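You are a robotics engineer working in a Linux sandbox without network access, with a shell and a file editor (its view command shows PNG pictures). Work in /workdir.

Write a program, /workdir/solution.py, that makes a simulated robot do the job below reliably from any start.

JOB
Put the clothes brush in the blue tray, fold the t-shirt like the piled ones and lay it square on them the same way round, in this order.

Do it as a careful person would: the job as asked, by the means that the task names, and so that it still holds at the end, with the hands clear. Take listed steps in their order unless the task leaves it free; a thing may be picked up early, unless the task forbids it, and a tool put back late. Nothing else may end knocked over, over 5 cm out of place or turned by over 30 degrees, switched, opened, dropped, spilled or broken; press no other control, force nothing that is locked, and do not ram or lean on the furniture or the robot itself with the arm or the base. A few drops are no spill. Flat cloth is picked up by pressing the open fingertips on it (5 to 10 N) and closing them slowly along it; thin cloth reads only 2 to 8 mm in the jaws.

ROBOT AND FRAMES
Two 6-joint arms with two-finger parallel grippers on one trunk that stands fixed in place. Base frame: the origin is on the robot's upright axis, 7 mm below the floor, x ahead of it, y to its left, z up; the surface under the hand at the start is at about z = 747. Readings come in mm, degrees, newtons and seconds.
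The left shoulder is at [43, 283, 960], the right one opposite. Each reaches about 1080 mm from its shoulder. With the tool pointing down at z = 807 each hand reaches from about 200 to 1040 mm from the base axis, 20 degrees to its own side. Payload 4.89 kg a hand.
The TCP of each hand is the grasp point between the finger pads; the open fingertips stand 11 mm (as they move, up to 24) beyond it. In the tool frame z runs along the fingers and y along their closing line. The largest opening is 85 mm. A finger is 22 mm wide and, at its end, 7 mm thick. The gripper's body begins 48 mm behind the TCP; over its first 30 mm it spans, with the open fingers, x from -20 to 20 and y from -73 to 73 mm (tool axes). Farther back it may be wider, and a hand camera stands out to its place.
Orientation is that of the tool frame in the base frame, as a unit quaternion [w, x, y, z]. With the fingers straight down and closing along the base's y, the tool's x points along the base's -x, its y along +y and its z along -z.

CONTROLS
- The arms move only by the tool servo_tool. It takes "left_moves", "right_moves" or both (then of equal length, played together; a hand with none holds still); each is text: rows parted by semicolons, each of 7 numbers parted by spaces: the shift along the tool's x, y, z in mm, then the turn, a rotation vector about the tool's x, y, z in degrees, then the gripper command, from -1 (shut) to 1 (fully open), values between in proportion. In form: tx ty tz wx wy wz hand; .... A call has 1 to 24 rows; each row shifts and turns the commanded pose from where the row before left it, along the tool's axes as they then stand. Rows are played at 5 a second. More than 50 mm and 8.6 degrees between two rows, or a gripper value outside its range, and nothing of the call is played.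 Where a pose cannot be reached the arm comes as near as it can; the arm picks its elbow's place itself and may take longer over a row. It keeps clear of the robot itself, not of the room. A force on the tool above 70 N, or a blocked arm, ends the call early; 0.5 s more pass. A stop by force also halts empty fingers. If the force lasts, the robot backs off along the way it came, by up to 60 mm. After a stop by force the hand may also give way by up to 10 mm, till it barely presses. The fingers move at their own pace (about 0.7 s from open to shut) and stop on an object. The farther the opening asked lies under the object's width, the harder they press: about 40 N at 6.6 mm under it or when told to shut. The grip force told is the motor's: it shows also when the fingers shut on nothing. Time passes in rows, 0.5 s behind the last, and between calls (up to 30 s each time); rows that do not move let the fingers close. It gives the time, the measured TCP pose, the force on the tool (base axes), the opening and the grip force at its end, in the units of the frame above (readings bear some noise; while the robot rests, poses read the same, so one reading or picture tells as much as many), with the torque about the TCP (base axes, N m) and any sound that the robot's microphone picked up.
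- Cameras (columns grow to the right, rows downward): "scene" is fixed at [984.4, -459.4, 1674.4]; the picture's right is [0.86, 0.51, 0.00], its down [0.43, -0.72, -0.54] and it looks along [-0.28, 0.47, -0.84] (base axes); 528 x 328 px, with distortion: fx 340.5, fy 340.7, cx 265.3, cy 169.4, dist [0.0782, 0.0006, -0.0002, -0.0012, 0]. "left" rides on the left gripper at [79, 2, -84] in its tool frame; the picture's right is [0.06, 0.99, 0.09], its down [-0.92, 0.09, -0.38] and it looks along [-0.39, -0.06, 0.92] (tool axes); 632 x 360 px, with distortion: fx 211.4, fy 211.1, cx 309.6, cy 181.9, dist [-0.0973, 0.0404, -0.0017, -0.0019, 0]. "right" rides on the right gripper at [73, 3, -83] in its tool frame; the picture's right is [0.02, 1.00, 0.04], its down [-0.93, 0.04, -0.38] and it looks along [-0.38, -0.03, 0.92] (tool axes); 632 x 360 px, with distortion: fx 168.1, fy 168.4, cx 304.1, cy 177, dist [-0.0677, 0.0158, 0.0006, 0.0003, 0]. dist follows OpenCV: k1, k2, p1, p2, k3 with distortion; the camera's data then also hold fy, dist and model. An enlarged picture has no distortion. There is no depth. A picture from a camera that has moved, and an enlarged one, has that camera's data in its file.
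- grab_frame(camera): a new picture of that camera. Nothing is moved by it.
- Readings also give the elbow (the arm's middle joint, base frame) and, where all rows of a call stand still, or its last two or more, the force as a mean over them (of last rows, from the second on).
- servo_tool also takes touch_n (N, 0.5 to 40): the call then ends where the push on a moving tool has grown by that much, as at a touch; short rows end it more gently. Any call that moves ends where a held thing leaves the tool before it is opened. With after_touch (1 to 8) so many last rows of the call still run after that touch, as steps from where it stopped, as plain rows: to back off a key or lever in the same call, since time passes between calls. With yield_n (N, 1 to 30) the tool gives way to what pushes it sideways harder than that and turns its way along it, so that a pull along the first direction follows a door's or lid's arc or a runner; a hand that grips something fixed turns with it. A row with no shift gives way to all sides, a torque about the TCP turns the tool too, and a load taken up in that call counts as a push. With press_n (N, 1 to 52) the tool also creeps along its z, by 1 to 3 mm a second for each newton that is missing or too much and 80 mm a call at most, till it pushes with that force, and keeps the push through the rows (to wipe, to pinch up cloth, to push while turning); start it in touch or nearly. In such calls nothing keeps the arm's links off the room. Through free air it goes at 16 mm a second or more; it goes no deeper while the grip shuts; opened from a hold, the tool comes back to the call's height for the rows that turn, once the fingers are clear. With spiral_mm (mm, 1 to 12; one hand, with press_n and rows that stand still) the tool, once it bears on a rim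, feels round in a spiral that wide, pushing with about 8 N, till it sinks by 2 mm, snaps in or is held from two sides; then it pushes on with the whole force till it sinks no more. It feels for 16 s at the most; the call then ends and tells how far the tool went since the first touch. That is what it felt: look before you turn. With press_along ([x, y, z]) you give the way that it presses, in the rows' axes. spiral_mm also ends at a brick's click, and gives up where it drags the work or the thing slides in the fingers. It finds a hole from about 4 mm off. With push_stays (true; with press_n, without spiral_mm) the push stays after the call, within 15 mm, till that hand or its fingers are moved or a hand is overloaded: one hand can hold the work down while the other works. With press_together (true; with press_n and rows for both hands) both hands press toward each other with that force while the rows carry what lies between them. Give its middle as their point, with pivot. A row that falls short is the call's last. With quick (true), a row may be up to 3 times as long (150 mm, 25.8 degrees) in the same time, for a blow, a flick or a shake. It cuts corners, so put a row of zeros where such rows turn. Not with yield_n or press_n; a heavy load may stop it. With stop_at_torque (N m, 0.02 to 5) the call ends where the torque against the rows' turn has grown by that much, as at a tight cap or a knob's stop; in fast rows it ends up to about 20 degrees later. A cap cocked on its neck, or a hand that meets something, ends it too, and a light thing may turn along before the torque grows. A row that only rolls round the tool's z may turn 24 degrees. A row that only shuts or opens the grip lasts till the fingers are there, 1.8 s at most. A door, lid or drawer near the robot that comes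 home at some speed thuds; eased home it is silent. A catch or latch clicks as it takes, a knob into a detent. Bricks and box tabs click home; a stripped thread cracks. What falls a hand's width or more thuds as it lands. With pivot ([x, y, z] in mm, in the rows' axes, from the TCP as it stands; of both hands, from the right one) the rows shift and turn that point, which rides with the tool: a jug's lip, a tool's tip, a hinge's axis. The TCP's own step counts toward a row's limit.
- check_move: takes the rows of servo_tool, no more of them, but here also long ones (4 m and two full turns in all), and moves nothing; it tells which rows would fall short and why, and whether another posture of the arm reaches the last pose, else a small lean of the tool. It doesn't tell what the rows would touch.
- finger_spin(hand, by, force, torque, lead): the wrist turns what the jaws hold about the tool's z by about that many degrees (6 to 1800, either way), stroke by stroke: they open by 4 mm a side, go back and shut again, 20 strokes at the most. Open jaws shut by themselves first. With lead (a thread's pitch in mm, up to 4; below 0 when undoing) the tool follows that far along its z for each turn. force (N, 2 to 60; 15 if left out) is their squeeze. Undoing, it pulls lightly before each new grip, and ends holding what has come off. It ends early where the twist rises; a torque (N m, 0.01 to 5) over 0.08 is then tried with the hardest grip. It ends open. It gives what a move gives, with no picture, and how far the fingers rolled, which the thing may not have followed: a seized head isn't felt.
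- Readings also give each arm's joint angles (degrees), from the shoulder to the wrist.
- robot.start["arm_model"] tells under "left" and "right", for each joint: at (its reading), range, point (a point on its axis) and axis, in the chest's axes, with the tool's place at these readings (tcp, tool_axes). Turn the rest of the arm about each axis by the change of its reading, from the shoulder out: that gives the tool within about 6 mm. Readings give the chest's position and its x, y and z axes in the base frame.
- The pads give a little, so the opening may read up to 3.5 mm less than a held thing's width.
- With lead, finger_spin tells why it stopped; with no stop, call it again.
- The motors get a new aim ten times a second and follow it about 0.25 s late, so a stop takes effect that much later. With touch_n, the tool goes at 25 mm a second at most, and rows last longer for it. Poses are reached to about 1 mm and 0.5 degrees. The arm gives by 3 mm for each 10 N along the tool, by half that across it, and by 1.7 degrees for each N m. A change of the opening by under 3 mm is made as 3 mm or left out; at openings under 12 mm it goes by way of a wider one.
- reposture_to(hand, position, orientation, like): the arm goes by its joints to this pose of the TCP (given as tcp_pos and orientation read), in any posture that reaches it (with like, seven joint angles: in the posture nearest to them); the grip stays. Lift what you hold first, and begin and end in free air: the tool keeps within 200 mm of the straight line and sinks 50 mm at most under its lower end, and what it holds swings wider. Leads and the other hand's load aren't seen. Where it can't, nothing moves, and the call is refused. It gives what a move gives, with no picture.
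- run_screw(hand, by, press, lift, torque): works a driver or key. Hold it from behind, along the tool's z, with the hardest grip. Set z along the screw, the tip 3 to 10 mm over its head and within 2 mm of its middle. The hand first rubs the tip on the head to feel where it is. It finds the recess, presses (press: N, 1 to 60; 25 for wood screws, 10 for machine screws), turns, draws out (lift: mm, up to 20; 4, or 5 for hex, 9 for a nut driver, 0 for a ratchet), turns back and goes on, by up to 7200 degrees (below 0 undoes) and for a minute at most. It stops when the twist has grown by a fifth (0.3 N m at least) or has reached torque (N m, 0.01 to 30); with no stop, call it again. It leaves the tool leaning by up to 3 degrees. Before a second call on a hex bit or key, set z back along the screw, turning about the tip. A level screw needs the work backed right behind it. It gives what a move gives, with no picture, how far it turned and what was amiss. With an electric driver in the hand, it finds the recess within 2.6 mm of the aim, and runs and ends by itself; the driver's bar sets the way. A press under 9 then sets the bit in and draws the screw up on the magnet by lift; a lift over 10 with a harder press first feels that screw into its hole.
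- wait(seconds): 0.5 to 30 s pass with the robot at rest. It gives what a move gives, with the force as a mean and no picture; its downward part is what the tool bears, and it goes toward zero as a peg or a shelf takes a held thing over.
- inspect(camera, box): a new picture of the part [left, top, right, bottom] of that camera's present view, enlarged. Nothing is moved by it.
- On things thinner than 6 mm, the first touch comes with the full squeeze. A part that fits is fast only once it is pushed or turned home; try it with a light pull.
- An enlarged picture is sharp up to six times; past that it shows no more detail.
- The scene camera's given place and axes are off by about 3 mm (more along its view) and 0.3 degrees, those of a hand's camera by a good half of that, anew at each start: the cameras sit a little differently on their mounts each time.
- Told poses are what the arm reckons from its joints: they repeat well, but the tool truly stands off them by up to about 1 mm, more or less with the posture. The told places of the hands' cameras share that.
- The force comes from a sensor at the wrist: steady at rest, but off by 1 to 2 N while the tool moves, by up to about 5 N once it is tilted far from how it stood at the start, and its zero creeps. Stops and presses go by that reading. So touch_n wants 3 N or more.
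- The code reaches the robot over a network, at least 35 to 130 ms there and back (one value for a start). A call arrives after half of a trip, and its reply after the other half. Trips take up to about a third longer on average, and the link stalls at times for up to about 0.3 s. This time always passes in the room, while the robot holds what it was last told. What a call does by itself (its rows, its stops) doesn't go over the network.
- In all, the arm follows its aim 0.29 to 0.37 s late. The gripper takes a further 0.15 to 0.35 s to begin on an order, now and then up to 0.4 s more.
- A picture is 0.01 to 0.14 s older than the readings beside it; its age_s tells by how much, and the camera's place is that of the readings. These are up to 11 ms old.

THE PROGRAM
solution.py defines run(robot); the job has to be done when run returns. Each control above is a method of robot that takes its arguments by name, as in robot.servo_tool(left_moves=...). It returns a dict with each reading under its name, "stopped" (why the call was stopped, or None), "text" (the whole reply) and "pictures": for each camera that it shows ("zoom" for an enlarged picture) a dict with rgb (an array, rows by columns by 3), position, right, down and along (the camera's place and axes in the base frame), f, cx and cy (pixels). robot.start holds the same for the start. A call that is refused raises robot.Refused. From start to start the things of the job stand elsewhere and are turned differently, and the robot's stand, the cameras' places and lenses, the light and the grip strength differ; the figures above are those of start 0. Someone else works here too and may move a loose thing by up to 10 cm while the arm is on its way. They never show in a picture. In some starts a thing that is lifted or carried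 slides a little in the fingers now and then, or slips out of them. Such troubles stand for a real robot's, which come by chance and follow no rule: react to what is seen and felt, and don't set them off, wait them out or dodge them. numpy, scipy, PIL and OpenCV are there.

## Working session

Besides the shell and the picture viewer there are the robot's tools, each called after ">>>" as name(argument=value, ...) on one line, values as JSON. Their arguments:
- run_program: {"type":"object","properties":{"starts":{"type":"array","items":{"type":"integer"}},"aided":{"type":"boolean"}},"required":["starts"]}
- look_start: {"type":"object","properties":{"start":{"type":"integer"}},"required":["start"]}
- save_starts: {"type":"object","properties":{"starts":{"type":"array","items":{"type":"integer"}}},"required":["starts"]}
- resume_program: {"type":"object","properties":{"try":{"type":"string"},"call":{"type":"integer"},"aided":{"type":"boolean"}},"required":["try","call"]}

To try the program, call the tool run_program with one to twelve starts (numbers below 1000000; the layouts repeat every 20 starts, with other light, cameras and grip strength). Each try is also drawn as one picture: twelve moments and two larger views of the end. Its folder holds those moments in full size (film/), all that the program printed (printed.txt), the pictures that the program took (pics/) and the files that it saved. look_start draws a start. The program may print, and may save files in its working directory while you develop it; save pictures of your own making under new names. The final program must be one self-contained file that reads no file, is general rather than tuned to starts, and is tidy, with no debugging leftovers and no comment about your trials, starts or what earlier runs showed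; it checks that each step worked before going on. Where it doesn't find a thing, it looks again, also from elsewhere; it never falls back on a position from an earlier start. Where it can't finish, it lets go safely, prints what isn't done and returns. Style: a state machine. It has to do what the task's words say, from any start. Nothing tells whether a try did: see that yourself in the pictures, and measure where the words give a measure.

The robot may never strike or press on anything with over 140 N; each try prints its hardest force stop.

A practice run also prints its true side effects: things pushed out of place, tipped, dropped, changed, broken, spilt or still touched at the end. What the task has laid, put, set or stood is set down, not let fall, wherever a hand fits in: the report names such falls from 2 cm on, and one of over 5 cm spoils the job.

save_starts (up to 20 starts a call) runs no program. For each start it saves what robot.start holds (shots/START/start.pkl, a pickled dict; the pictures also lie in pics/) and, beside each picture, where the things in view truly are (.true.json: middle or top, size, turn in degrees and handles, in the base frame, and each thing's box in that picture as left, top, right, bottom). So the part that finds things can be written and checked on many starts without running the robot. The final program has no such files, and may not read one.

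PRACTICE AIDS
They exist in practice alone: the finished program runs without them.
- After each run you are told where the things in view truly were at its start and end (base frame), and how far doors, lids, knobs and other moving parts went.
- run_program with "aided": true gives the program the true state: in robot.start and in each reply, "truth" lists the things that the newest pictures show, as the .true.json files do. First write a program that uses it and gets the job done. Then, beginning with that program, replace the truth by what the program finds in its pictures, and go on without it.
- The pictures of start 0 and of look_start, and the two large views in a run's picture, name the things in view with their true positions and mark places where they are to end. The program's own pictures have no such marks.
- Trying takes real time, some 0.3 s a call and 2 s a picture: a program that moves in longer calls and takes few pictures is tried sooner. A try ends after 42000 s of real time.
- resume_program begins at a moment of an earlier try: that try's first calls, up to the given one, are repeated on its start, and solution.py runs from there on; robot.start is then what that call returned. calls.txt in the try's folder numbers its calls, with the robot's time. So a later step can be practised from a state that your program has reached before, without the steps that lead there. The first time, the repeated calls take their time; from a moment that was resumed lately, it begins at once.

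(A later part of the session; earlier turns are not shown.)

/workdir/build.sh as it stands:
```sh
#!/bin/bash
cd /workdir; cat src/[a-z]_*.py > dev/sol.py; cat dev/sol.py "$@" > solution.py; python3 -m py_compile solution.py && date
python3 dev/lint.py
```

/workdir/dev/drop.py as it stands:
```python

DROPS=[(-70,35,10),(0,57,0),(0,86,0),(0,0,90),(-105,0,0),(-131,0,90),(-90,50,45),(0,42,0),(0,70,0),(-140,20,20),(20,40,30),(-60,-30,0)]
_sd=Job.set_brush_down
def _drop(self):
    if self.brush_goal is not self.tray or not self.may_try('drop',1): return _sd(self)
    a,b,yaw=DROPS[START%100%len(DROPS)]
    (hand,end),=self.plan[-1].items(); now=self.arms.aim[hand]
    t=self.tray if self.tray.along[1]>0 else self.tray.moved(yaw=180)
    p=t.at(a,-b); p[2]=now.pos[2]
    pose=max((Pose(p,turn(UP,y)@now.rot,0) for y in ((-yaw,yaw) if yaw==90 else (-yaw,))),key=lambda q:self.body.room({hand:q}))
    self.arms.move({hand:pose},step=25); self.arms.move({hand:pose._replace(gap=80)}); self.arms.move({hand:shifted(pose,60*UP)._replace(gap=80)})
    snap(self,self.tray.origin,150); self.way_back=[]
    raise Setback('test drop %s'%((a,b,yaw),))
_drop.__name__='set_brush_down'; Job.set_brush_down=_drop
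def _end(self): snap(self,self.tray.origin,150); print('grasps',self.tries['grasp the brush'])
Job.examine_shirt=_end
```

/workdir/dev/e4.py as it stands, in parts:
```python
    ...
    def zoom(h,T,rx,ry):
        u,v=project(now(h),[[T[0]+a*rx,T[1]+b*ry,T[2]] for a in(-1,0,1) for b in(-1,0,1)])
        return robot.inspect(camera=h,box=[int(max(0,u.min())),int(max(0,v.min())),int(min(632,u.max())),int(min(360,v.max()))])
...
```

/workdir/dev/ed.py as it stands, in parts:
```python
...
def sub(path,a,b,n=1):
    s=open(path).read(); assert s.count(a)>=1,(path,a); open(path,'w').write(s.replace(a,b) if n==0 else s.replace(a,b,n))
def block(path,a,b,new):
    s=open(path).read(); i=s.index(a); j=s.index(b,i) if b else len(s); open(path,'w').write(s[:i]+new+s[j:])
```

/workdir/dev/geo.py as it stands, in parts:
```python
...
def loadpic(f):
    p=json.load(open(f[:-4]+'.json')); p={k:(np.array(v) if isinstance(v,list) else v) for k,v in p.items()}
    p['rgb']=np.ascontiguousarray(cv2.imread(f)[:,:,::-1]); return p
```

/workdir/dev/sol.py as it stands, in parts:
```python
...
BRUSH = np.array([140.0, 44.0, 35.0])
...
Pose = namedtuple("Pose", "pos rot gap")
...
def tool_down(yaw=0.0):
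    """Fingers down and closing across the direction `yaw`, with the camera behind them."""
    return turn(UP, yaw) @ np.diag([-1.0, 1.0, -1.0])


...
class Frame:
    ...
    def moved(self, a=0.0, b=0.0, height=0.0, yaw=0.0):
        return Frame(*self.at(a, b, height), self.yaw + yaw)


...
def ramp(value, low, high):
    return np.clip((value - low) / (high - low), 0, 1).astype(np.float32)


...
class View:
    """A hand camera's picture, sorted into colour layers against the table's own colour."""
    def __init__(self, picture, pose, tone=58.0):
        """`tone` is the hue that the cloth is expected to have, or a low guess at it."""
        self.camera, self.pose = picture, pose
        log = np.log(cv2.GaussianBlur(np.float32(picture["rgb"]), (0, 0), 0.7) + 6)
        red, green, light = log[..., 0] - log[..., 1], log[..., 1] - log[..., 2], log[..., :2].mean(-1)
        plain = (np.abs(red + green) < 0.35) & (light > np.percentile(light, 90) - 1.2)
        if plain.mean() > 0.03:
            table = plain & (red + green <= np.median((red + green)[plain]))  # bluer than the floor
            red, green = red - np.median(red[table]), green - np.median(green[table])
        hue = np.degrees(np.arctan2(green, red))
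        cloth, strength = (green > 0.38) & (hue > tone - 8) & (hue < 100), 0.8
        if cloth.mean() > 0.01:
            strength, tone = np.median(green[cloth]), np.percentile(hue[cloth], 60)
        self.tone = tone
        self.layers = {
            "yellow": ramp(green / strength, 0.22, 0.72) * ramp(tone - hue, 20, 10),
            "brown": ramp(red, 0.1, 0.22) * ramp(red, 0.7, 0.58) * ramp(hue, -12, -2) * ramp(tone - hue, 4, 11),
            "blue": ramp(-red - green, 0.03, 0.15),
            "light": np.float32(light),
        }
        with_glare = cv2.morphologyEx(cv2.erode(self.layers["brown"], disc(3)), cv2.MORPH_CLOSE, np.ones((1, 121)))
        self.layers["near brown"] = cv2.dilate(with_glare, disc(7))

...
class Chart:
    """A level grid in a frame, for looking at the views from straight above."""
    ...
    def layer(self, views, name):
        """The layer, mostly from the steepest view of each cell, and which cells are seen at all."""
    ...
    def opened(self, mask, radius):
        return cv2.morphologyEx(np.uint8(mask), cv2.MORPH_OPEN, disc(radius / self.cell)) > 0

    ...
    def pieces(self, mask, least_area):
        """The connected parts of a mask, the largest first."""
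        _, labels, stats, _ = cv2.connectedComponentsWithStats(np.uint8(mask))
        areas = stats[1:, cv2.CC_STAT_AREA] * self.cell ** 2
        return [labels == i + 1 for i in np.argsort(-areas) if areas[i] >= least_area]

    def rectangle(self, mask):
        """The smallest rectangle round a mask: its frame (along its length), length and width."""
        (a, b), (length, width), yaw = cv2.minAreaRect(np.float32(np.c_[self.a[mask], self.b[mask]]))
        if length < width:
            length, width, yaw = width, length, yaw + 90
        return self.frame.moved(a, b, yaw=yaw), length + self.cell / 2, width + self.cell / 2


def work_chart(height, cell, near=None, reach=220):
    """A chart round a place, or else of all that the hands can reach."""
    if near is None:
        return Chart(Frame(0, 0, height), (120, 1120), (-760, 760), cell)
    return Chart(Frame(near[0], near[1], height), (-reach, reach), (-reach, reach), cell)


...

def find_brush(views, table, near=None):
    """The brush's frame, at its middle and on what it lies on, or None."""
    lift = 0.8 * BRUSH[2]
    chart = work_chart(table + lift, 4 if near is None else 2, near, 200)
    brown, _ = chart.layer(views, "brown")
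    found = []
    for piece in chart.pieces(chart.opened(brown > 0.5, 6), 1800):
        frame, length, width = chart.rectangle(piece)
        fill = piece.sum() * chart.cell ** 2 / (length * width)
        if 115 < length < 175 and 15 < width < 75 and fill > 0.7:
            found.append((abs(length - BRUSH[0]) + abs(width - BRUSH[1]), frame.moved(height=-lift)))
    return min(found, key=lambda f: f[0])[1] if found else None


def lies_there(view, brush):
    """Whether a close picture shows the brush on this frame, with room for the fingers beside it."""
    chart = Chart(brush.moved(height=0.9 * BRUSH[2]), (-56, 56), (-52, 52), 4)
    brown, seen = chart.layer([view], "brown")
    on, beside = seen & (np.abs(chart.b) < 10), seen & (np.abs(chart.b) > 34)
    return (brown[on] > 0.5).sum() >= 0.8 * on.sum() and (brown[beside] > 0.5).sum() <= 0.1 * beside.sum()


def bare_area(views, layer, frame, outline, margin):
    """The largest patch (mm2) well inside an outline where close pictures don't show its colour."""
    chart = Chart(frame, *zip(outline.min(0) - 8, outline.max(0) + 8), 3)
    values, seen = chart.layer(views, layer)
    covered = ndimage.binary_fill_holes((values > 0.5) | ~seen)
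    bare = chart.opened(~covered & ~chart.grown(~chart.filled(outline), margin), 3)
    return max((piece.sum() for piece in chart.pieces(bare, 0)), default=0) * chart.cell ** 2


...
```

>>> run_program(starts=[3000,3001,3002,3003,3004,3005,3006,3007,3008,3009,3010,3011], aided=true)

```text
start 3000: the program ran to its end; ended at 144 s after 115 calls; force stops 0; side effects: none; picture: runs/046_start3000/film.png
truly, at the start (base frame, mm): clothes brush middle [637.0, -349.0, 764.0], turned -18.0 degrees; blue tray top [901.0, 373.0, 751.0], turned -109.0 degrees; yellow t-shirt middle [725.0, -48.0, 750.0], its own corners (two of the hem, then the upper outer ends) [[484.0, 138.0, 749.0], [463.0, -222.0, 749.0], [719.0, -144.0, 757.0], [876.0, 208.0, 749.0]], the middle of its top edge [949.0, -74.0, 749.0], 93% lying open; folded yellow t-shirt middle [624.0, 350.0, 799.0], turned -79.0 degrees; folded yellow t-shirt middle [630.0, 349.0, 778.0], turned -78.0 degrees; folded yellow t-shirt middle [635.0, 356.0, 757.0], turned -81.0 degrees
truly, at the end (base frame, mm): clothes brush middle [901.0, 366.0, 769.0], turned 71.0 degrees; blue tray top [901.0, 373.0, 751.0], turned -109.0 degrees; yellow t-shirt middle [725.0, -48.0, 750.0], its own corners (two of the hem, then the upper outer ends) [[484.0, 138.0, 749.0], [463.0, -222.0, 749.0], [719.0, -143.0, 757.0], [876.0, 208.0, 750.0]], the middle of its top edge [949.0, -74.0, 749.0], 93% lying open; blue tray middle [901.0, 373.0, 759.0], turned -109.0 degrees; folded yellow t-shirt middle [624.0, 350.0, 799.0], turned -79.0 degrees; folded yellow t-shirt middle [630.0, 349.0, 778.0], turned -78.0 degrees; folded yellow t-shirt middle [635.0, 356.0, 757.0], turned -81.0 degrees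; red tape gun middle [731.0, 671.0, 776.0], turned 34.0 degrees
set_brush_down: test drop (-70, 35, 10)
aim_at_brush: the brush is no longer where I aimed
aim_at_brush: the brush is no longer where I aimed
aim_at_brush: the brush is no longer where I aimed
grasps 3

start 3001: the program ran to its end; ended at 79 s after 63 calls; force stops 0; side effects: none; picture: runs/046_start3001/film.png
truly, at the start (base frame, mm): clothes brush middle [291.0, -325.0, 751.0], turned -26.0 degrees; blue tray top [641.0, 346.0, 738.0], turned -107.0 degrees; yellow t-shirt middle [484.0, -92.0, 737.0], its own corners (two of the hem, then the upper outer ends) [[231.0, 101.0, 736.0], [224.0, -263.0, 736.0], [610.0, -361.0, 736.0], [530.0, -5.0, 747.0]], the middle of its top edge [710.0, -89.0, 736.0], 98% lying open; blue tray middle [641.0, 346.0, 746.0], turned -107.0 degrees; folded yellow t-shirt middle [395.0, 313.0, 786.0], turned -114.0 degrees; folded yellow t-shirt middle [394.0, 306.0, 765.0], turned -113.0 degrees; folded yellow t-shirt middle [402.0, 311.0, 744.0], turned -115.0 degrees
truly, at the end (base frame, mm): clothes brush middle [763.0, 306.0, 751.0], turned -112.0 degrees; blue tray top [641.0, 346.0, 738.0], turned -107.0 degrees; yellow t-shirt middle [484.0, -92.0, 737.0], its own corners (two of the hem, then the upper outer ends) [[231.0, 101.0, 736.0], [224.0, -263.0, 736.0], [610.0, -361.0, 736.0], [530.0, -5.0, 747.0]], the middle of its top edge [710.0, -89.0, 736.0], 98% lying open; red tape gun middle [406.0, 690.0, 763.0], turned -24.0 degrees
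set_brush_down: test drop (0, 57, 0)
Stopped: I can't find the brush. Not done: put the brush in the tray, fold the t-shirt, lay it square on the pile.
real 65

start 3002: the program ran to its end; ended at 87 s after 62 calls; force stops 0; side effects: none; picture: runs/046_start3002/film.png
truly, at the start (base frame, mm): clothes brush middle [415.0, -359.0, 760.0], turned -31.0 degrees; blue tray top [744.0, 349.0, 747.0], turned -97.0 degrees; yellow t-shirt middle [580.0, -91.0, 745.0], its own corners (two of the hem, then the upper outer ends) [[322.0, 91.0, 744.0], [319.0, -273.0, 745.0], [724.0, -288.0, 761.0], [710.0, 179.0, 745.0]], the middle of its top edge [801.0, -98.0, 744.0], 100% lying open; blue tray middle [744.0, 349.0, 754.0], turned -97.0 degrees; folded yellow t-shirt middle [473.0, 331.0, 794.0], turned -80.0 degrees; folded yellow t-shirt middle [479.0, 330.0, 773.0], turned -79.0 degrees; folded yellow t-shirt middle [484.0, 337.0, 753.0], turned -82.0 degrees
truly, at the end (base frame, mm): clothes brush middle [743.0, 349.0, 765.0], turned 83.0 degrees; blue tray top [744.0, 349.0, 747.0], turned -97.0 degrees; yellow t-shirt middle [580.0, -91.0, 745.0], its own corners (two of the hem, then the upper outer ends) [[322.0, 91.0, 744.0], [319.0, -273.0, 745.0], [724.0, -288.0, 761.0], [710.0, 179.0, 745.0]], the middle of its top edge [801.0, -98.0, 744.0], 100% lying open; blue tray middle [744.0, 349.0, 754.0], turned -97.0 degrees; folded yellow t-shirt middle [473.0, 331.0, 794.0], turned -80.0 degrees; folded yellow t-shirt middle [479.0, 330.0, 773.0], turned -79.0 degrees; folded yellow t-shirt middle [484.0, 337.0, 753.0], turned -82.0 degrees; red tape gun middle [478.0, 583.0, 771.0], turned -16.0 degrees
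set_brush_down: test drop (0, 86, 0)
grasps 2

start 3003: the program ran to its end; ended at 85 s after 61 calls; force stops 0; side effects: none; picture: runs/046_start3003/film.png
truly, at the start (base frame, mm): clothes brush middle [592.0, -330.0, 759.0], turned 4.0 degrees; blue tray top [745.0, 353.0, 745.0], turned -80.0 degrees; yellow t-shirt middle [635.0, -106.0, 744.0], its own corners (two of the hem, then the upper outer ends) [[357.0, 38.0, 743.0], [401.0, -322.0, 744.0], [739.0, -219.0, 772.0], [732.0, 174.0, 743.0]], the middle of its top edge [858.0, -86.0, 743.0], 98% lying open; folded yellow t-shirt middle [501.0, 292.0, 793.0], turned -71.0 degrees; blue tray middle [745.0, 353.0, 753.0], turned -80.0 degrees; folded yellow t-shirt middle [507.0, 293.0, 772.0], turned -70.0 degrees; folded yellow t-shirt middle [511.0, 300.0, 751.0], turned -72.0 degrees
truly, at the end (base frame, mm): clothes brush middle [747.0, 357.0, 764.0], turned -80.0 degrees; blue tray top [745.0, 353.0, 745.0], turned -80.0 degrees; yellow t-shirt middle [635.0, -106.0, 744.0], its own corners (two of the hem, then the upper outer ends) [[357.0, 38.0, 743.0], [401.0, -322.0, 744.0], [739.0, -219.0, 772.0], [732.0, 174.0, 743.0]], the middle of its top edge [858.0, -86.0, 743.0], 98% lying open; blue tray middle [745.0, 353.0, 753.0], turned -80.0 degrees; folded yellow t-shirt middle [501.0, 292.0, 793.0], turned -71.0 degrees; folded yellow t-shirt middle [507.0, 293.0, 772.0], turned -70.0 degrees; folded yellow t-shirt middle [511.0, 300.0, 751.0], turned -72.0 degrees
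set_brush_down: test drop (0, 0, 90)
grasps 2

start 3004: the program ran to its end; ended at 92 s after 72 calls; force stops 0; side effects: none; picture: runs/046_start3004/film.png
truly, at the start (base frame, mm): clothes brush middle [508.0, -327.0, 762.0], turned 164.0 degrees; blue tray top [699.0, 394.0, 749.0], turned -73.0 degrees; yellow t-shirt middle [550.0, -46.0, 748.0], its own corners (two of the hem, then the upper outer ends) [[394.0, 40.0, 769.0], [285.0, -221.0, 747.0], [670.0, -322.0, 747.0], [681.0, 227.0, 747.0]], the middle of its top edge [773.0, -49.0, 746.0], 100% lying open; blue tray middle [699.0, 394.0, 757.0], turned -73.0 degrees; folded yellow t-shirt middle [426.0, 337.0, 797.0], turned -87.0 degrees; folded yellow t-shirt middle [432.0, 335.0, 776.0], turned -86.0 degrees; folded yellow t-shirt middle [437.0, 340.0, 755.0], turned -88.0 degrees; red tape gun middle [549.0, 671.0, 774.0], turned 35.0 degrees
truly, at the end (base frame, mm): clothes brush middle [698.0, 399.0, 767.0], turned 107.0 degrees; blue tray top [699.0, 394.0, 749.0], turned -73.0 degrees; yellow t-shirt middle [550.0, -46.0, 748.0], its own corners (two of the hem, then the upper outer ends) [[395.0, 41.0, 765.0], [285.0, -220.0, 747.0], [669.0, -322.0, 746.0], [681.0, 227.0, 746.0]], the middle of its top edge [773.0, -49.0, 746.0], 100% lying open; blue tray middle [699.0, 394.0, 757.0], turned -73.0 degrees; folded yellow t-shirt middle [426.0, 337.0, 797.0], turned -87.0 degrees; folded yellow t-shirt middle [432.0, 335.0, 776.0], turned -86.0 degrees; folded yellow t-shirt middle [437.0, 340.0, 755.0], turned -88.0 degrees; red tape gun middle [549.0, 671.0, 774.0], turned 35.0 degrees
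set_brush_down: test drop (-105, 0, 0)
aim_at_brush: the brush is no longer where I aimed
grasps 2

start 3005: the program ran to its end; ended at 83 s after 61 calls; force stops 0; side effects: none; picture: runs/046_start3005/film.png
truly, at the start (base frame, mm): clothes brush middle [475.0, -207.0, 767.0], turned 19.0 degrees; blue tray top [632.0, 501.0, 754.0], turned -77.0 degrees; yellow t-shirt middle [518.0, 45.0, 752.0], its own corners (two of the hem, then the upper outer ends) [[245.0, 201.0, 751.0], [281.0, -162.0, 752.0], [679.0, -208.0, 751.0], [625.0, 324.0, 757.0]], the middle of its top edge [692.0, 52.0, 771.0], 99% lying open; blue tray middle [632.0, 501.0, 761.0], turned -77.0 degrees; folded yellow t-shirt middle [345.0, 429.0, 801.0], turned -89.0 degrees; folded yellow t-shirt middle [348.0, 420.0, 780.0], turned -88.0 degrees; folded yellow t-shirt middle [353.0, 425.0, 760.0], turned -90.0 degrees
truly, at the end (base frame, mm): clothes brush middle [632.0, 502.0, 772.0], turned -78.0 degrees; blue tray top [632.0, 501.0, 754.0], turned -77.0 degrees; yellow t-shirt middle [518.0, 45.0, 752.0], its own corners (two of the hem, then the upper outer ends) [[245.0, 201.0, 751.0], [281.0, -162.0, 751.0], [679.0, -208.0, 751.0], [625.0, 324.0, 757.0]], the middle of its top edge [693.0, 52.0, 770.0], 99% lying open; blue tray middle [632.0, 501.0, 761.0], turned -77.0 degrees; folded yellow t-shirt middle [345.0, 429.0, 801.0], turned -89.0 degrees; folded yellow t-shirt middle [348.0, 420.0, 780.0], turned -88.0 degrees; folded yellow t-shirt middle [353.0, 425.0, 760.0], turned -90.0 degrees
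set_brush_down: test drop (-131, 0, 90)
grasps 2

start 3006: the program ran to its end; ended at 89 s after 61 calls; force stops 0; side effects: none; picture: runs/046_start3006/film.png
truly, at the start (base frame, mm): clothes brush middle [530.0, -329.0, 753.0], turned -16.0 degrees; blue tray top [672.0, 417.0, 739.0], turned -81.0 degrees; yellow t-shirt middle [551.0, -49.0, 738.0], its own corners (two of the hem, then the upper outer ends) [[271.0, 100.0, 737.0], [345.0, -206.0, 737.0], [708.0, -307.0, 736.0], [645.0, 237.0, 737.0]], the middle of its top edge [772.0, -24.0, 737.0], 100% lying open; blue tray middle [672.0, 417.0, 747.0], turned -81.0 degrees; folded yellow t-shirt middle [430.0, 349.0, 787.0], turned -91.0 degrees; folded yellow t-shirt middle [433.0, 338.0, 766.0], turned -90.0 degrees; folded yellow t-shirt middle [438.0, 342.0, 745.0], turned -92.0 degrees
truly, at the end (base frame, mm): clothes brush middle [670.0, 418.0, 758.0], turned 99.0 degrees; blue tray top [672.0, 417.0, 739.0], turned -81.0 degrees; yellow t-shirt middle [551.0, -49.0, 738.0], its own corners (two of the hem, then the upper outer ends) [[271.0, 100.0, 737.0], [345.0, -206.0, 737.0], [708.0, -307.0, 736.0], [645.0, 237.0, 737.0]], the middle of its top edge [772.0, -24.0, 737.0], 100% lying open; blue tray middle [672.0, 417.0, 747.0], turned -81.0 degrees; folded yellow t-shirt middle [430.0, 349.0, 787.0], turned -91.0 degrees; folded yellow t-shirt middle [433.0, 338.0, 766.0], turned -90.0 degrees; folded yellow t-shirt middle [438.0, 342.0, 745.0], turned -92.0 degrees
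set_brush_down: test drop (-90, 50, 45)
grasps 2

start 3007: the program ran to its end; ended at 61 s after 42 calls; force stops 0; side effects: clothes brush was let fall 3 cm into its place; picture: runs/046_start3007/film.png
truly, at the start (base frame, mm): clothes brush middle [387.0, -285.0, 755.0], turned 22.0 degrees; blue tray top [650.0, 372.0, 742.0], turned -98.0 degrees; yellow t-shirt middle [508.0, -37.0, 741.0], its own corners (two of the hem, then the upper outer ends) [[240.0, 135.0, 741.0], [437.0, -142.0, 759.0], [627.0, -313.0, 739.0], [628.0, 235.0, 740.0]], the middle of its top edge [724.0, -40.0, 739.0], 94% lying open; folded yellow t-shirt middle [409.0, 359.0, 789.0], turned -90.0 degrees; folded yellow t-shirt middle [415.0, 354.0, 769.0], turned -88.0 degrees; folded yellow t-shirt middle [417.0, 358.0, 748.0], turned -91.0 degrees; blue tray middle [650.0, 372.0, 750.0], turned -98.0 degrees
truly, at the end (base frame, mm): clothes brush middle [668.0, 371.0, 764.0], turned -101.0 degrees; blue tray top [650.0, 372.0, 742.0], turned -98.0 degrees; yellow t-shirt middle [508.0, -37.0, 741.0], its own corners (two of the hem, then the upper outer ends) [[240.0, 135.0, 741.0], [437.0, -142.0, 759.0], [627.0, -313.0, 739.0], [628.0, 235.0, 740.0]], the middle of its top edge [724.0, -40.0, 739.0], 94% lying open; blue tray middle [650.0, 372.0, 750.0], turned -98.0 degrees; folded yellow t-shirt middle [409.0, 359.0, 789.0], turned -90.0 degrees; folded yellow t-shirt middle [415.0, 354.0, 769.0], turned -88.0 degrees; folded yellow t-shirt middle [417.0, 358.0, 748.0], turned -91.0 degrees
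set_brush_down: test drop (0, 42, 0)
grasps 1

start 3008: the program ran to its end; ended at 116 s after 86 calls; force stops 0; side effects: none; picture: runs/046_start3008/film.png
truly, at the start (base frame, mm): clothes brush middle [407.0, -338.0, 754.0], turned 4.0 degrees; blue tray top [725.0, 383.0, 741.0], turned -100.0 degrees; yellow t-shirt middle [569.0, -64.0, 740.0], its own corners (two of the hem, then the upper outer ends) [[307.0, 100.0, 738.0], [322.0, -261.0, 739.0], [598.0, -174.0, 746.0], [691.0, 207.0, 739.0]], the middle of its top edge [795.0, -65.0, 738.0], 97% lying open; blue tray middle [725.0, 383.0, 749.0], turned -100.0 degrees; folded yellow t-shirt middle [488.0, 343.0, 789.0], turned -76.0 degrees; folded yellow t-shirt middle [494.0, 343.0, 768.0], turned -75.0 degrees; folded yellow t-shirt middle [499.0, 351.0, 747.0], turned -78.0 degrees
truly, at the end (base frame, mm): clothes brush middle [725.0, 383.0, 764.0], turned 81.0 degrees; blue tray top [725.0, 383.0, 741.0], turned -100.0 degrees; yellow t-shirt middle [569.0, -64.0, 740.0], its own corners (two of the hem, then the upper outer ends) [[307.0, 100.0, 738.0], [322.0, -261.0, 739.0], [598.0, -174.0, 746.0], [691.0, 207.0, 739.0]], the middle of its top edge [795.0, -65.0, 738.0], 97% lying open; blue tray middle [725.0, 383.0, 749.0], turned -100.0 degrees; folded yellow t-shirt middle [488.0, 343.0, 789.0], turned -76.0 degrees; folded yellow t-shirt middle [494.0, 343.0, 768.0], turned -75.0 degrees; folded yellow t-shirt middle [499.0, 351.0, 747.0], turned -78.0 degrees
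set_brush_down: test drop (0, 70, 0)
carry_brush: the tray is no longer where I aimed
grasps 3

start 3009: the program ran to its end; ended at 87 s after 61 calls; force stops 0; side effects: none; picture: runs/046_start3009/film.png
truly, at the start (base frame, mm): clothes brush middle [344.0, -238.0, 759.0], turned 12.0 degrees; blue tray top [687.0, 417.0, 745.0], turned -107.0 degrees; yellow t-shirt middle [495.0, -16.0, 744.0], its own corners (two of the hem, then the upper outer ends) [[237.0, 171.0, 743.0], [237.0, -191.0, 743.0], [624.0, -283.0, 743.0], [567.0, 85.0, 756.0]], the middle of its top edge [718.0, -8.0, 743.0], 98% lying open; blue tray middle [687.0, 417.0, 753.0], turned -107.0 degrees; folded yellow t-shirt middle [410.0, 437.0, 793.0], turned -69.0 degrees; folded yellow t-shirt middle [416.0, 432.0, 772.0], turned -68.0 degrees; folded yellow t-shirt middle [419.0, 441.0, 751.0], turned -71.0 degrees
truly, at the end (base frame, mm): clothes brush middle [685.0, 418.0, 768.0], turned -107.0 degrees; blue tray top [687.0, 417.0, 745.0], turned -107.0 degrees; yellow t-shirt middle [495.0, -16.0, 744.0], its own corners (two of the hem, then the upper outer ends) [[237.0, 171.0, 743.0], [237.0, -191.0, 743.0], [624.0, -283.0, 743.0], [567.0, 85.0, 756.0]], the middle of its top edge [718.0, -8.0, 743.0], 98% lying open; blue tray middle [687.0, 417.0, 753.0], turned -107.0 degrees; folded yellow t-shirt middle [410.0, 437.0, 793.0], turned -69.0 degrees; folded yellow t-shirt middle [416.0, 432.0, 772.0], turned -68.0 degrees; folded yellow t-shirt middle [419.0, 441.0, 751.0], turned -71.0 degrees
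set_brush_down: test drop (-140, 20, 20)
grasps 2

start 3010: the program ran to its end; ended at 91 s after 66 calls; force stops 0; side effects: none; picture: runs/046_start3010/film.png
truly, at the start (base frame, mm): clothes brush middle [428.0, -295.0, 756.0], turned -27.0 degrees; blue tray top [668.0, 399.0, 743.0], turned -90.0 degrees; yellow t-shirt middle [508.0, -15.0, 742.0], its own corners (two of the hem, then the upper outer ends) [[241.0, 154.0, 740.0], [258.0, -210.0, 741.0], [641.0, -236.0, 756.0], [625.0, 262.0, 741.0]], the middle of its top edge [729.0, -10.0, 740.0], 100% lying open; blue tray middle [668.0, 399.0, 751.0], turned -90.0 degrees; folded yellow t-shirt middle [360.0, 420.0, 791.0], turned -94.0 degrees; folded yellow t-shirt middle [362.0, 409.0, 770.0], turned -93.0 degrees; folded yellow t-shirt middle [368.0, 412.0, 749.0], turned -96.0 degrees
truly, at the end (base frame, mm): clothes brush middle [673.0, 397.0, 761.0], turned 90.0 degrees; blue tray top [668.0, 399.0, 743.0], turned -90.0 degrees; yellow t-shirt middle [508.0, -15.0, 742.0], its own corners (two of the hem, then the upper outer ends) [[241.0, 154.0, 740.0], [258.0, -210.0, 741.0], [641.0, -236.0, 756.0], [625.0, 262.0, 741.0]], the middle of its top edge [729.0, -10.0, 740.0], 100% lying open; blue tray middle [668.0, 399.0, 751.0], turned -90.0 degrees; folded yellow t-shirt middle [360.0, 420.0, 791.0], turned -94.0 degrees; folded yellow t-shirt middle [362.0, 409.0, 770.0], turned -93.0 degrees; folded yellow t-shirt middle [368.0, 412.0, 749.0], turned -96.0 degrees
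set_brush_down: test drop (20, 40, 30)
grasps 2

start 3011: the program ran to its end; ended at 87 s after 62 calls; force stops 0; side effects: none; picture: runs/046_start3011/film.png
truly, at the start (base frame, mm): clothes brush middle [367.0, -206.0, 754.0], turned -9.0 degrees; blue tray top [692.0, 428.0, 741.0], turned -95.0 degrees; yellow t-shirt middle [529.0, 21.0, 739.0], its own corners (two of the hem, then the upper outer ends) [[269.0, 203.0, 738.0], [408.0, -15.0, 751.0], [650.0, -257.0, 739.0], [656.0, 291.0, 739.0]], the middle of its top edge [750.0, 16.0, 738.0], 100% lying open; folded yellow t-shirt middle [421.0, 418.0, 789.0], turned -115.0 degrees; folded yellow t-shirt middle [420.0, 412.0, 768.0], turned -114.0 degrees; blue tray middle [692.0, 428.0, 749.0], turned -95.0 degrees; folded yellow t-shirt middle [428.0, 417.0, 747.0], turned -117.0 degrees
truly, at the end (base frame, mm): clothes brush middle [694.0, 428.0, 759.0], turned 85.0 degrees; blue tray top [692.0, 428.0, 741.0], turned -95.0 degrees; yellow t-shirt middle [529.0, 21.0, 739.0], its own corners (two of the hem, then the upper outer ends) [[269.0, 203.0, 738.0], [408.0, -15.0, 751.0], [650.0, -257.0, 739.0], [656.0, 291.0, 739.0]], the middle of its top edge [750.0, 16.0, 738.0], 100% lying open; blue tray middle [692.0, 428.0, 749.0], turned -95.0 degrees; folded yellow t-shirt middle [421.0, 418.0, 789.0], turned -115.0 degrees; folded yellow t-shirt middle [420.0, 412.0, 768.0], turned -114.0 degrees; folded yellow t-shirt middle [428.0, 417.0, 747.0], turned -117.0 degrees
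set_brush_down: test drop (-60, -30, 0)
grasps 2
```

```bash
cd /workdir/dev && for s in 3001 3007 3008 3000; do ls ../runs/046_start$s/pics | grep png | tr '\n' ' '; echo; done; python3 - <<'E'
from PIL import Image, ImageDraw
import glob
def pics(s): return sorted(glob.glob(f'/workdir/runs/046_start{s}/pics/*zoom.png'))
names=[pics(3001)[i] for i in (-3,-2,-1)]
import json
names=[]
for s in (3001,):
    for p in pics(s):
        n=int(p.split('/')[-1][:3])
        if 30<n<48: names.append(p)
names=names[:3]+[pics(3007)[-2],pics(3007)[-1],pics(3008)[-1]]
W,H=500,310
S=Image.new('RGB',(3*W,2*H))
for i,n in enumerate(names):
    im=Image.open(n).convert('RGB'); im.thumbnail((W,H))
    ImageDraw.Draw(im).text((4,4),n[-22:],fill='white')
    S.paste(im,((i%3)*W,(i//3)*H))
S.save('look.png')
E
```

```text
000_left.png 000_right.png 000_scene.png 003_zoom.png 004_zoom.png 014_zoom.png 018_zoom.png 021_right.png 023_right.png 031_right.png 036_zoom.png 042_zoom.png 046_zoom.png 047_zoom.png 050_zoom.png 051_right.png 055_zoom.png 056_zoom.png 059_zoom.png 060_zoom.png 064_zoom.png 065_zoom.png 068_zoom.png 069_zoom.png 074_zoom.png 
000_left.png 000_right.png 000_scene.png 003_zoom.png 004_zoom.png 014_zoom.png 018_zoom.png 022_left.png 024_left.png 032_left.png 037_zoom.png 042_zoom.png 045_zoom.png 046_zoom.png 050_zoom.png 051_zoom.png 
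000_left.png 000_right.png 000_scene.png 003_zoom.png 004_zoom.png 014_zoom.png 018_zoom.png 022_left.png 024_left.png 032_left.png 037_zoom.png 041_zoom.png 045_zoom.png 046_zoom.png 050_zoom.png 053_left.png 056_left.png 062_left.png 072_zoom.png 076_zoom.png 077_zoom.png 080_zoom.png 084_left.png 086_left.png 092_left.png 100_zoom.png 103_zoom.png 104_zoom.png 
000_left.png 000_right.png 000_scene.png 003_zoom.png 004_zoom.png 014_zoom.png 018_zoom.png 022_right.png 024_right.png 037_zoom.png 040_zoom.png 044_left.png 046_left.png 053_left.png 057_zoom.png 062_zoom.png 066_zoom.png 067_zoom.png 070_zoom.png 074_left.png 076_left.png 081_zoom.png 084_zoom.png 087_left.png 090_left.png 094_zoom.png 098_zoom.png 101_left.png 103_left.png 108_zoom.png 111_zoom.png 115_left.png 117_left.png 123_left.png 132_zoom.png 135_zoom.png 136_zoom.png 
```

View /workdir/dev/look.png

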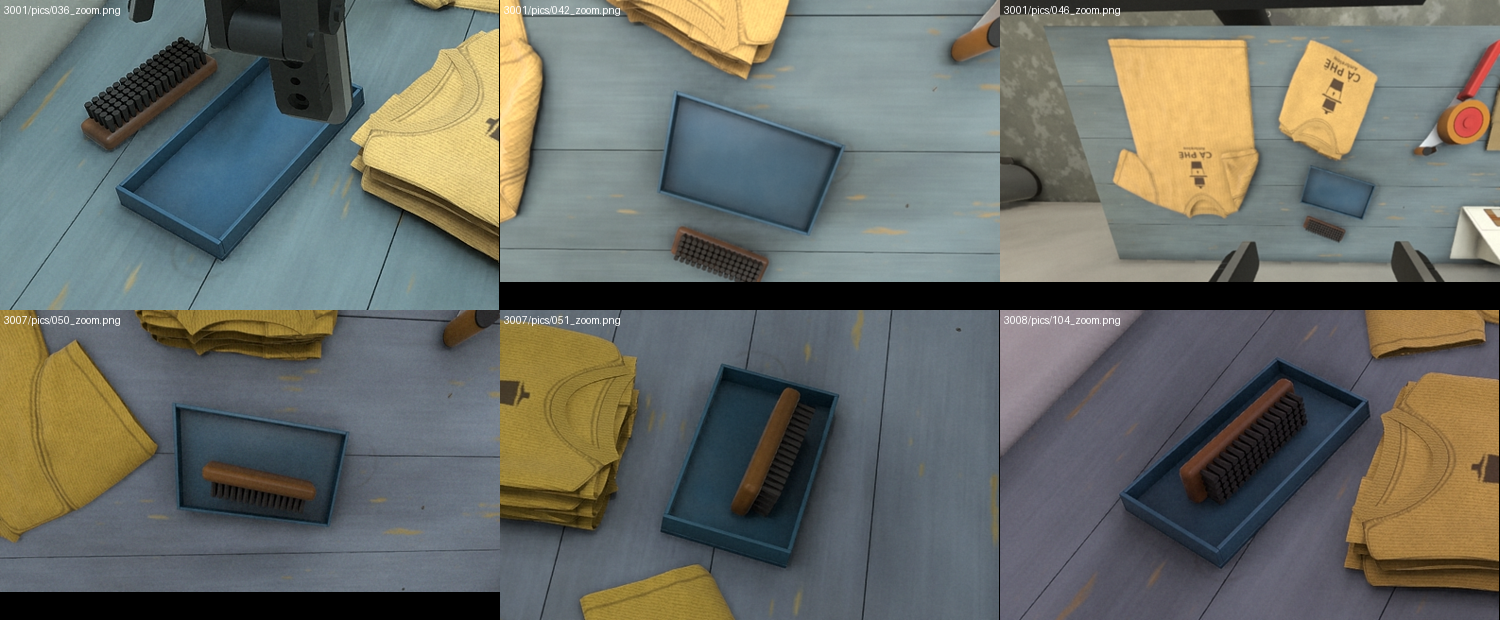

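```bash
cd /workdir/dev && cat fin.py | head -30 | cut -c1-200; cat xlib.py | head -30 | cut -c1-200
```

```text
# last top view of hook-less runs
from seq import *
import io,contextlib
exec(open('vw.py').read().split("for d in")[0])
tiles=[]
for d in [d for a in sys.argv[1:] for d in sorted(glob.glob(f'/workdir/runs/{a}*'),key=lambda d:int(d.split('start')[-1]))]:
    s=int(d.split('start')[-1])
    p=geo.truth(geo.load(s%20)[1])[2]; F=Frame(*p['centre'][:2], p['foot_top_z'][1], p['yaw']+90)
    f=sorted(glob.glob(d+'/pics/*.png'))[-1]; pic=geo.loadpic(f)
    with contextlib.redirect_stdout(io.StringIO()): t=rect(pic,F,str(s))
    tiles.append(cv2.resize(t,None,fx=1.25,fy=1.25))
    print(s,F.origin.round(),round(F.yaw),prof(pic,F,20),open(d+'/printed.txt').read().replace('\n',' | '))
n=4
while len(tiles)%n: tiles.append(tiles[0]*0)
cv2.imwrite('/workdir/dev/sheet.png',np.vstack([np.hstack(tiles[i:i+n]) for i in range(0,len(tiles),n)])[:,:,::-1])
import time, pickle
import numpy as np, cv2
from scipy.spatial.transform import Rotation as Rot
HANDS=('left','right')
def down(yaw=0., lean=0., toward=0.):
    R=Rot.from_euler('z',yaw,degrees=True).as_matrix()@np.diag([-1.,1,-1])
    a=np.radians(toward)
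    return Rot.from_rotvec(np.radians(lean)*np.array([np.sin(a),-np.cos(a),0])).as_matrix()@R
def G(mm): return float(np.clip(mm/42.5-1,-1,1))
class Rig:
    def __init__(s,robot):
        s.r=robot; s.last=dict(robot.start); s.t0=time.time(); s.n=0
        if 'left_tcp_pos' not in s.last: s.last.update(robot.wait(seconds=0.5))
        s.g={h:(-1. if s.last[h+'_finger_gap']<12 or s.last[h+'_gripper_force']>10 else G(s.last[h+'_finger_gap'])) for h in HANDS}
    def pos(s,h): return np.array(s.last[h+'_tcp_pos'],float)
    def rot(s,h):
        w,x,y,z=s.last[h+'_orientation']; return Rot.from_quat([x,y,z,w]).as_matrix()
    def log(s,tag,rep):
        s.n+=1
        print(f"#{s.n} {tag} t={s.last.get('time')} real={time.time()-s.t0:.0f}",*[f"| {h[0]} {s.last[h+'_tcp_pos']} F{s.last[h+'_contact_force']} gap {s.last[h+'_finger_gap']} gf {s.last[h+'_gripper_
    def play(s,paths,tag='',**kw):
        """paths: hand -> list of (p,R,g), one a row"""
        n=len(next(iter(paths.values()))); rep=None
        for i in range(0,n,24):
            args={}
            for h,path in paths.items():
                p,R=s.pos(h),s.rot(h); rows=[]
                for q,Q,g in path[i:i+24]:
                    t=R.T@(q-p); w=Rot.from_matrix(R.T@Q).as_rotvec(degrees=True)
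                    rows.append(' '.join(f'{v:.3f}' for v in (*t,*w,g))); p,R=q,Q; s.g[h]=g
```

```bash
cd /workdir/dev && python3 - <<'E'
from ed import *
sub('src/d_see.py','''        with_glare = ''','''        black = ramp(np.median(light) - light, 0.4, 0.7) * (1 - self.layers["blue"]) * (1 - self.layers["yellow"])
        self.layers["brown or black"] = np.maximum(self.layers["brown"], black)
        with_glare = ''')
block('src/d_see.py','def find_brush(','def bare_area(','''def find_brush(views, table, near=None):
    """The brush's frame, at its middle and on what it lies on, or None. It is known by its back, else its bristles."""
    lift = 0.8 * BRUSH[2]
    chart = work_chart(table + lift, 4 if near is None else 2, near, 200)
    back, whole = (chart.layer(views, name)[0] > 0.5 for name in ("brown", "brown or black"))
    for mask in (back, ndimage.binary_fill_holes(ndimage.binary_closing(whole))):
        found = []
        for piece in chart.pieces(chart.opened(mask, 6), 1800):
            frame, length, width = chart.rectangle(piece)
            fill = piece.sum() * chart.cell ** 2 / (length * width)
            if 115 < length < 175 and 15 < width < 75 and fill > 0.7 and back[piece].mean() > 0.1:
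                found.append((abs(length - BRUSH[0]) + abs(width - BRUSH[1]), frame.moved(height=-lift)))
        if found:
            return min(found, key=lambda f: f[0])[1]
    return None


def lies_there(view, brush):
    """Whether a close picture shows the brush on this frame, with room for the fingers beside it."""
    chart = Chart(brush.moved(height=0.9 * BRUSH[2]), (-56, 56), (-52, 52), 4)
    (back, seen), (whole, _) = (chart.layer([view], name) for name in ("brown", "brown or black"))
    on, beside = seen & (np.abs(chart.a) < 46) & (np.abs(chart.b) < 10), seen & (np.abs(chart.b) > 34)
    return (whole[on] > 0.5).sum() >= 0.8 * on.sum() and (back[beside] > 0.5).sum() <= 0.1 * beside.sum()


''')
E
cd /workdir && ./build.sh dev/hook.py dev/full.py dev/drop.py && cd dev && cat > tb.py <<'E'
import sys,glob,re,numpy as np,geo
from sol import *
far=Pose(np.array([0,0,5000.]),tool_down(),85)
View.hidden=lambda s,p: np.zeros(p.shape[:-1],bool)
d='/workdir/runs/046_start3001/pics/'
V=lambda n: View(geo.loadpic(glob.glob(d+'%03d_*.png'%n)[0]),far)
for ns,near in (((46,47),None),((50,51),None),((55,56),None),((59,60),None),((64,65),None),((68,69),None),((42,),(763,306)),((46,),(763,306)),((50,),(763,306))):
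    f=find_brush([V(n) for n in ns],734,near); print(ns,None if f is None else (f.origin.round(),round(f.yaw)))
print('true 763 306 -112 / 68')
E
python3 tb.py; grep lies_there ../runs/046_start300[04]/notes.txt | cut -d/ -f3- | tr '\n' ' ' | sed 's/046_start//g;s/notes.txt:   ~ lies_there//g'; grep -h bare_area ../runs/046_start30*/notes.txt | tr '\n' ' '
```

```text
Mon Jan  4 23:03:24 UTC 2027
(46, 47) (array([755., 302., 734.]), 68)
(50, 51) (array([754., 304., 734.]), 69)
(55, 56) (array([754., 295., 734.]), 68)
(59, 60) (array([754., 297., 734.]), 68)
(64, 65) None
(68, 69) (array([749., 301., 734.]), 68)
(42,) (array([755., 307., 734.]), 68)
(46,) (array([755., 303., 734.]), 68)
(50,) (array([754., 312., 734.]), 67)
true 763 306 -112 / 68
3000/ 1 3000/ 1 3000/ 1 3000/ 1 3000/ 1 3000/ 0 3000/ 1 3000/ 0 3000/ 1 3000/ 0 3000/ 1 3000/ 0 3004/ 1 3004/ 1 3004/ 1 3004/ 0 3004/ 1 3004/ 1    ~ bare_area 0    ~ bare_area 0    ~ bare_area 0    ~ bare_area 0    ~ bare_area 0    ~ bare_area 0    ~ bare_area 0    ~ bare_area 0    ~ bare_area 0    ~ bare_area 0    ~ bare_area 0    ~ bare_area 0    ~ bare_area 0    ~ bare_area 0    ~ bare_area 0    ~ bare_area 2898    ~ bare_area 0    ~ bare_area 0    ~ bare_area 0    ~ bare_area 0    ~ bare_area 0    ~ bare_area 0    ~ bare_area 0 
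```

>>> run_program(starts=[3001,3012,3013,3025,3028], aided=true)

```text
start 3001: the simulator could not run this start; take another

start 3012: the program ran to its end; ended at 89 s after 61 calls; force stops 0; side effects: none; picture: runs/047_start3012/film.png
truly, at the start (base frame, mm): clothes brush middle [534.0, -315.0, 754.0], turned 0.0 degrees; blue tray top [759.0, 350.0, 741.0], turned -68.0 degrees; yellow t-shirt middle [638.0, -72.0, 739.0], its own corners (two of the hem, then the upper outer ends) [[362.0, 85.0, 738.0], [397.0, -278.0, 739.0], [790.0, -333.0, 739.0], [738.0, 213.0, 739.0]], the middle of its top edge [861.0, -51.0, 738.0], 100% lying open; folded yellow t-shirt middle [486.0, 350.0, 788.0], turned -54.0 degrees; folded yellow t-shirt middle [493.0, 345.0, 767.0], turned -53.0 degrees; folded yellow t-shirt middle [494.0, 354.0, 747.0], turned -56.0 degrees; blue tray middle [759.0, 350.0, 748.0], turned -68.0 degrees
truly, at the end (base frame, mm): clothes brush middle [759.0, 351.0, 759.0], turned -69.0 degrees; blue tray top [759.0, 350.0, 741.0], turned -68.0 degrees; yellow t-shirt middle [638.0, -72.0, 739.0], its own corners (two of the hem, then the upper outer ends) [[362.0, 85.0, 738.0], [397.0, -278.0, 739.0], [790.0, -333.0, 739.0], [738.0, 213.0, 739.0]], the middle of its top edge [861.0, -51.0, 738.0], 100% lying open; blue tray middle [759.0, 350.0, 748.0], turned -68.0 degrees; folded yellow t-shirt middle [486.0, 350.0, 788.0], turned -54.0 degrees; folded yellow t-shirt middle [493.0, 345.0, 767.0], turned -53.0 degrees; folded yellow t-shirt middle [494.0, 354.0, 747.0], turned -56.0 degrees
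set_brush_down: test drop (-70, 35, 10)
grasps 2

start 3013: the program ran to its end; ended at 54 s after 41 calls; force stops 0; side effects: none; picture: runs/047_start3013/film.png
truly, at the start (base frame, mm): clothes brush middle [335.0, -276.0, 766.0], turned 7.0 degrees; blue tray top [706.0, 414.0, 753.0], turned -88.0 degrees; yellow t-shirt middle [505.0, -19.0, 752.0], its own corners (two of the hem, then the upper outer ends) [[264.0, 180.0, 751.0], [236.0, -183.0, 751.0], [537.0, -154.0, 772.0], [658.0, 238.0, 751.0]], the middle of its top edge [728.0, -45.0, 751.0], 99% lying open; blue tray middle [706.0, 414.0, 761.0], turned -88.0 degrees; folded yellow t-shirt middle [449.0, 433.0, 801.0], turned -112.0 degrees; folded yellow t-shirt middle [448.0, 420.0, 780.0], turned -110.0 degrees; folded yellow t-shirt middle [455.0, 426.0, 759.0], turned -113.0 degrees
truly, at the end (base frame, mm): clothes brush middle [721.0, 414.0, 776.0], turned 91.0 degrees; blue tray top [706.0, 414.0, 753.0], turned -88.0 degrees; yellow t-shirt middle [505.0, -19.0, 752.0], its own corners (two of the hem, then the upper outer ends) [[264.0, 180.0, 751.0], [236.0, -183.0, 751.0], [537.0, -154.0, 772.0], [658.0, 238.0, 751.0]], the middle of its top edge [728.0, -45.0, 751.0], 99% lying open; blue tray middle [706.0, 414.0, 761.0], turned -88.0 degrees; folded yellow t-shirt middle [449.0, 433.0, 801.0], turned -112.0 degrees; folded yellow t-shirt middle [448.0, 420.0, 780.0], turned -110.0 degrees; folded yellow t-shirt middle [455.0, 426.0, 759.0], turned -113.0 degrees
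set_brush_down: test drop (0, 57, 0)
grasps 1

start 3025: the program ran to its end; ended at 81 s after 61 calls; force stops 0; side effects: none; picture: runs/047_start3025/film.png
truly, at the start (base frame, mm): clothes brush middle [475.0, -207.0, 767.0], turned 19.0 degrees; blue tray top [632.0, 500.0, 754.0], turned -77.0 degrees; yellow t-shirt middle [518.0, 45.0, 752.0], its own corners (two of the hem, then the upper outer ends) [[245.0, 201.0, 751.0], [281.0, -162.0, 752.0], [679.0, -208.0, 751.0], [625.0, 324.0, 757.0]], the middle of its top edge [692.0, 52.0, 771.0], 99% lying open; blue tray middle [632.0, 500.0, 761.0], turned -77.0 degrees; folded yellow t-shirt middle [345.0, 429.0, 801.0], turned -89.0 degrees; folded yellow t-shirt middle [348.0, 420.0, 780.0], turned -88.0 degrees; folded yellow t-shirt middle [353.0, 425.0, 760.0], turned -90.0 degrees
truly, at the end (base frame, mm): clothes brush middle [632.0, 502.0, 772.0], turned -77.0 degrees; blue tray top [632.0, 500.0, 754.0], turned -77.0 degrees; yellow t-shirt middle [518.0, 45.0, 752.0], its own corners (two of the hem, then the upper outer ends) [[245.0, 201.0, 751.0], [281.0, -162.0, 752.0], [679.0, -208.0, 751.0], [625.0, 324.0, 757.0]], the middle of its top edge [692.0, 52.0, 771.0], 99% lying open; blue tray middle [632.0, 500.0, 761.0], turned -77.0 degrees; folded yellow t-shirt middle [345.0, 429.0, 801.0], turned -89.0 degrees; folded yellow t-shirt middle [348.0, 420.0, 780.0], turned -88.0 degrees; folded yellow t-shirt middle [353.0, 425.0, 760.0], turned -90.0 degrees
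set_brush_down: test drop (0, 57, 0)
grasps 2

start 3028: the simulator could not run this start; take another
```

```bash
cd /workdir && sed -i 's/^DROPS=.*/DROPS=[(0,59,0),(0,58,0),(0,61,0),(0,63,0)]/; s/if self.brush_goal is not self.tray or/if START<3000 or self.brush_goal is not self.tray or/' dev/drop.py && ./build.sh dev/hook.py dev/full.py dev/drop.py; ls runs/047_start3001 runs/047_start3028 2>&1 | head
```

```text
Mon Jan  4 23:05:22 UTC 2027
runs/047_start3001:
log.txt
notes.txt
pics
printed.txt
solution.py

runs/047_start3028:
calls.txt
film
```

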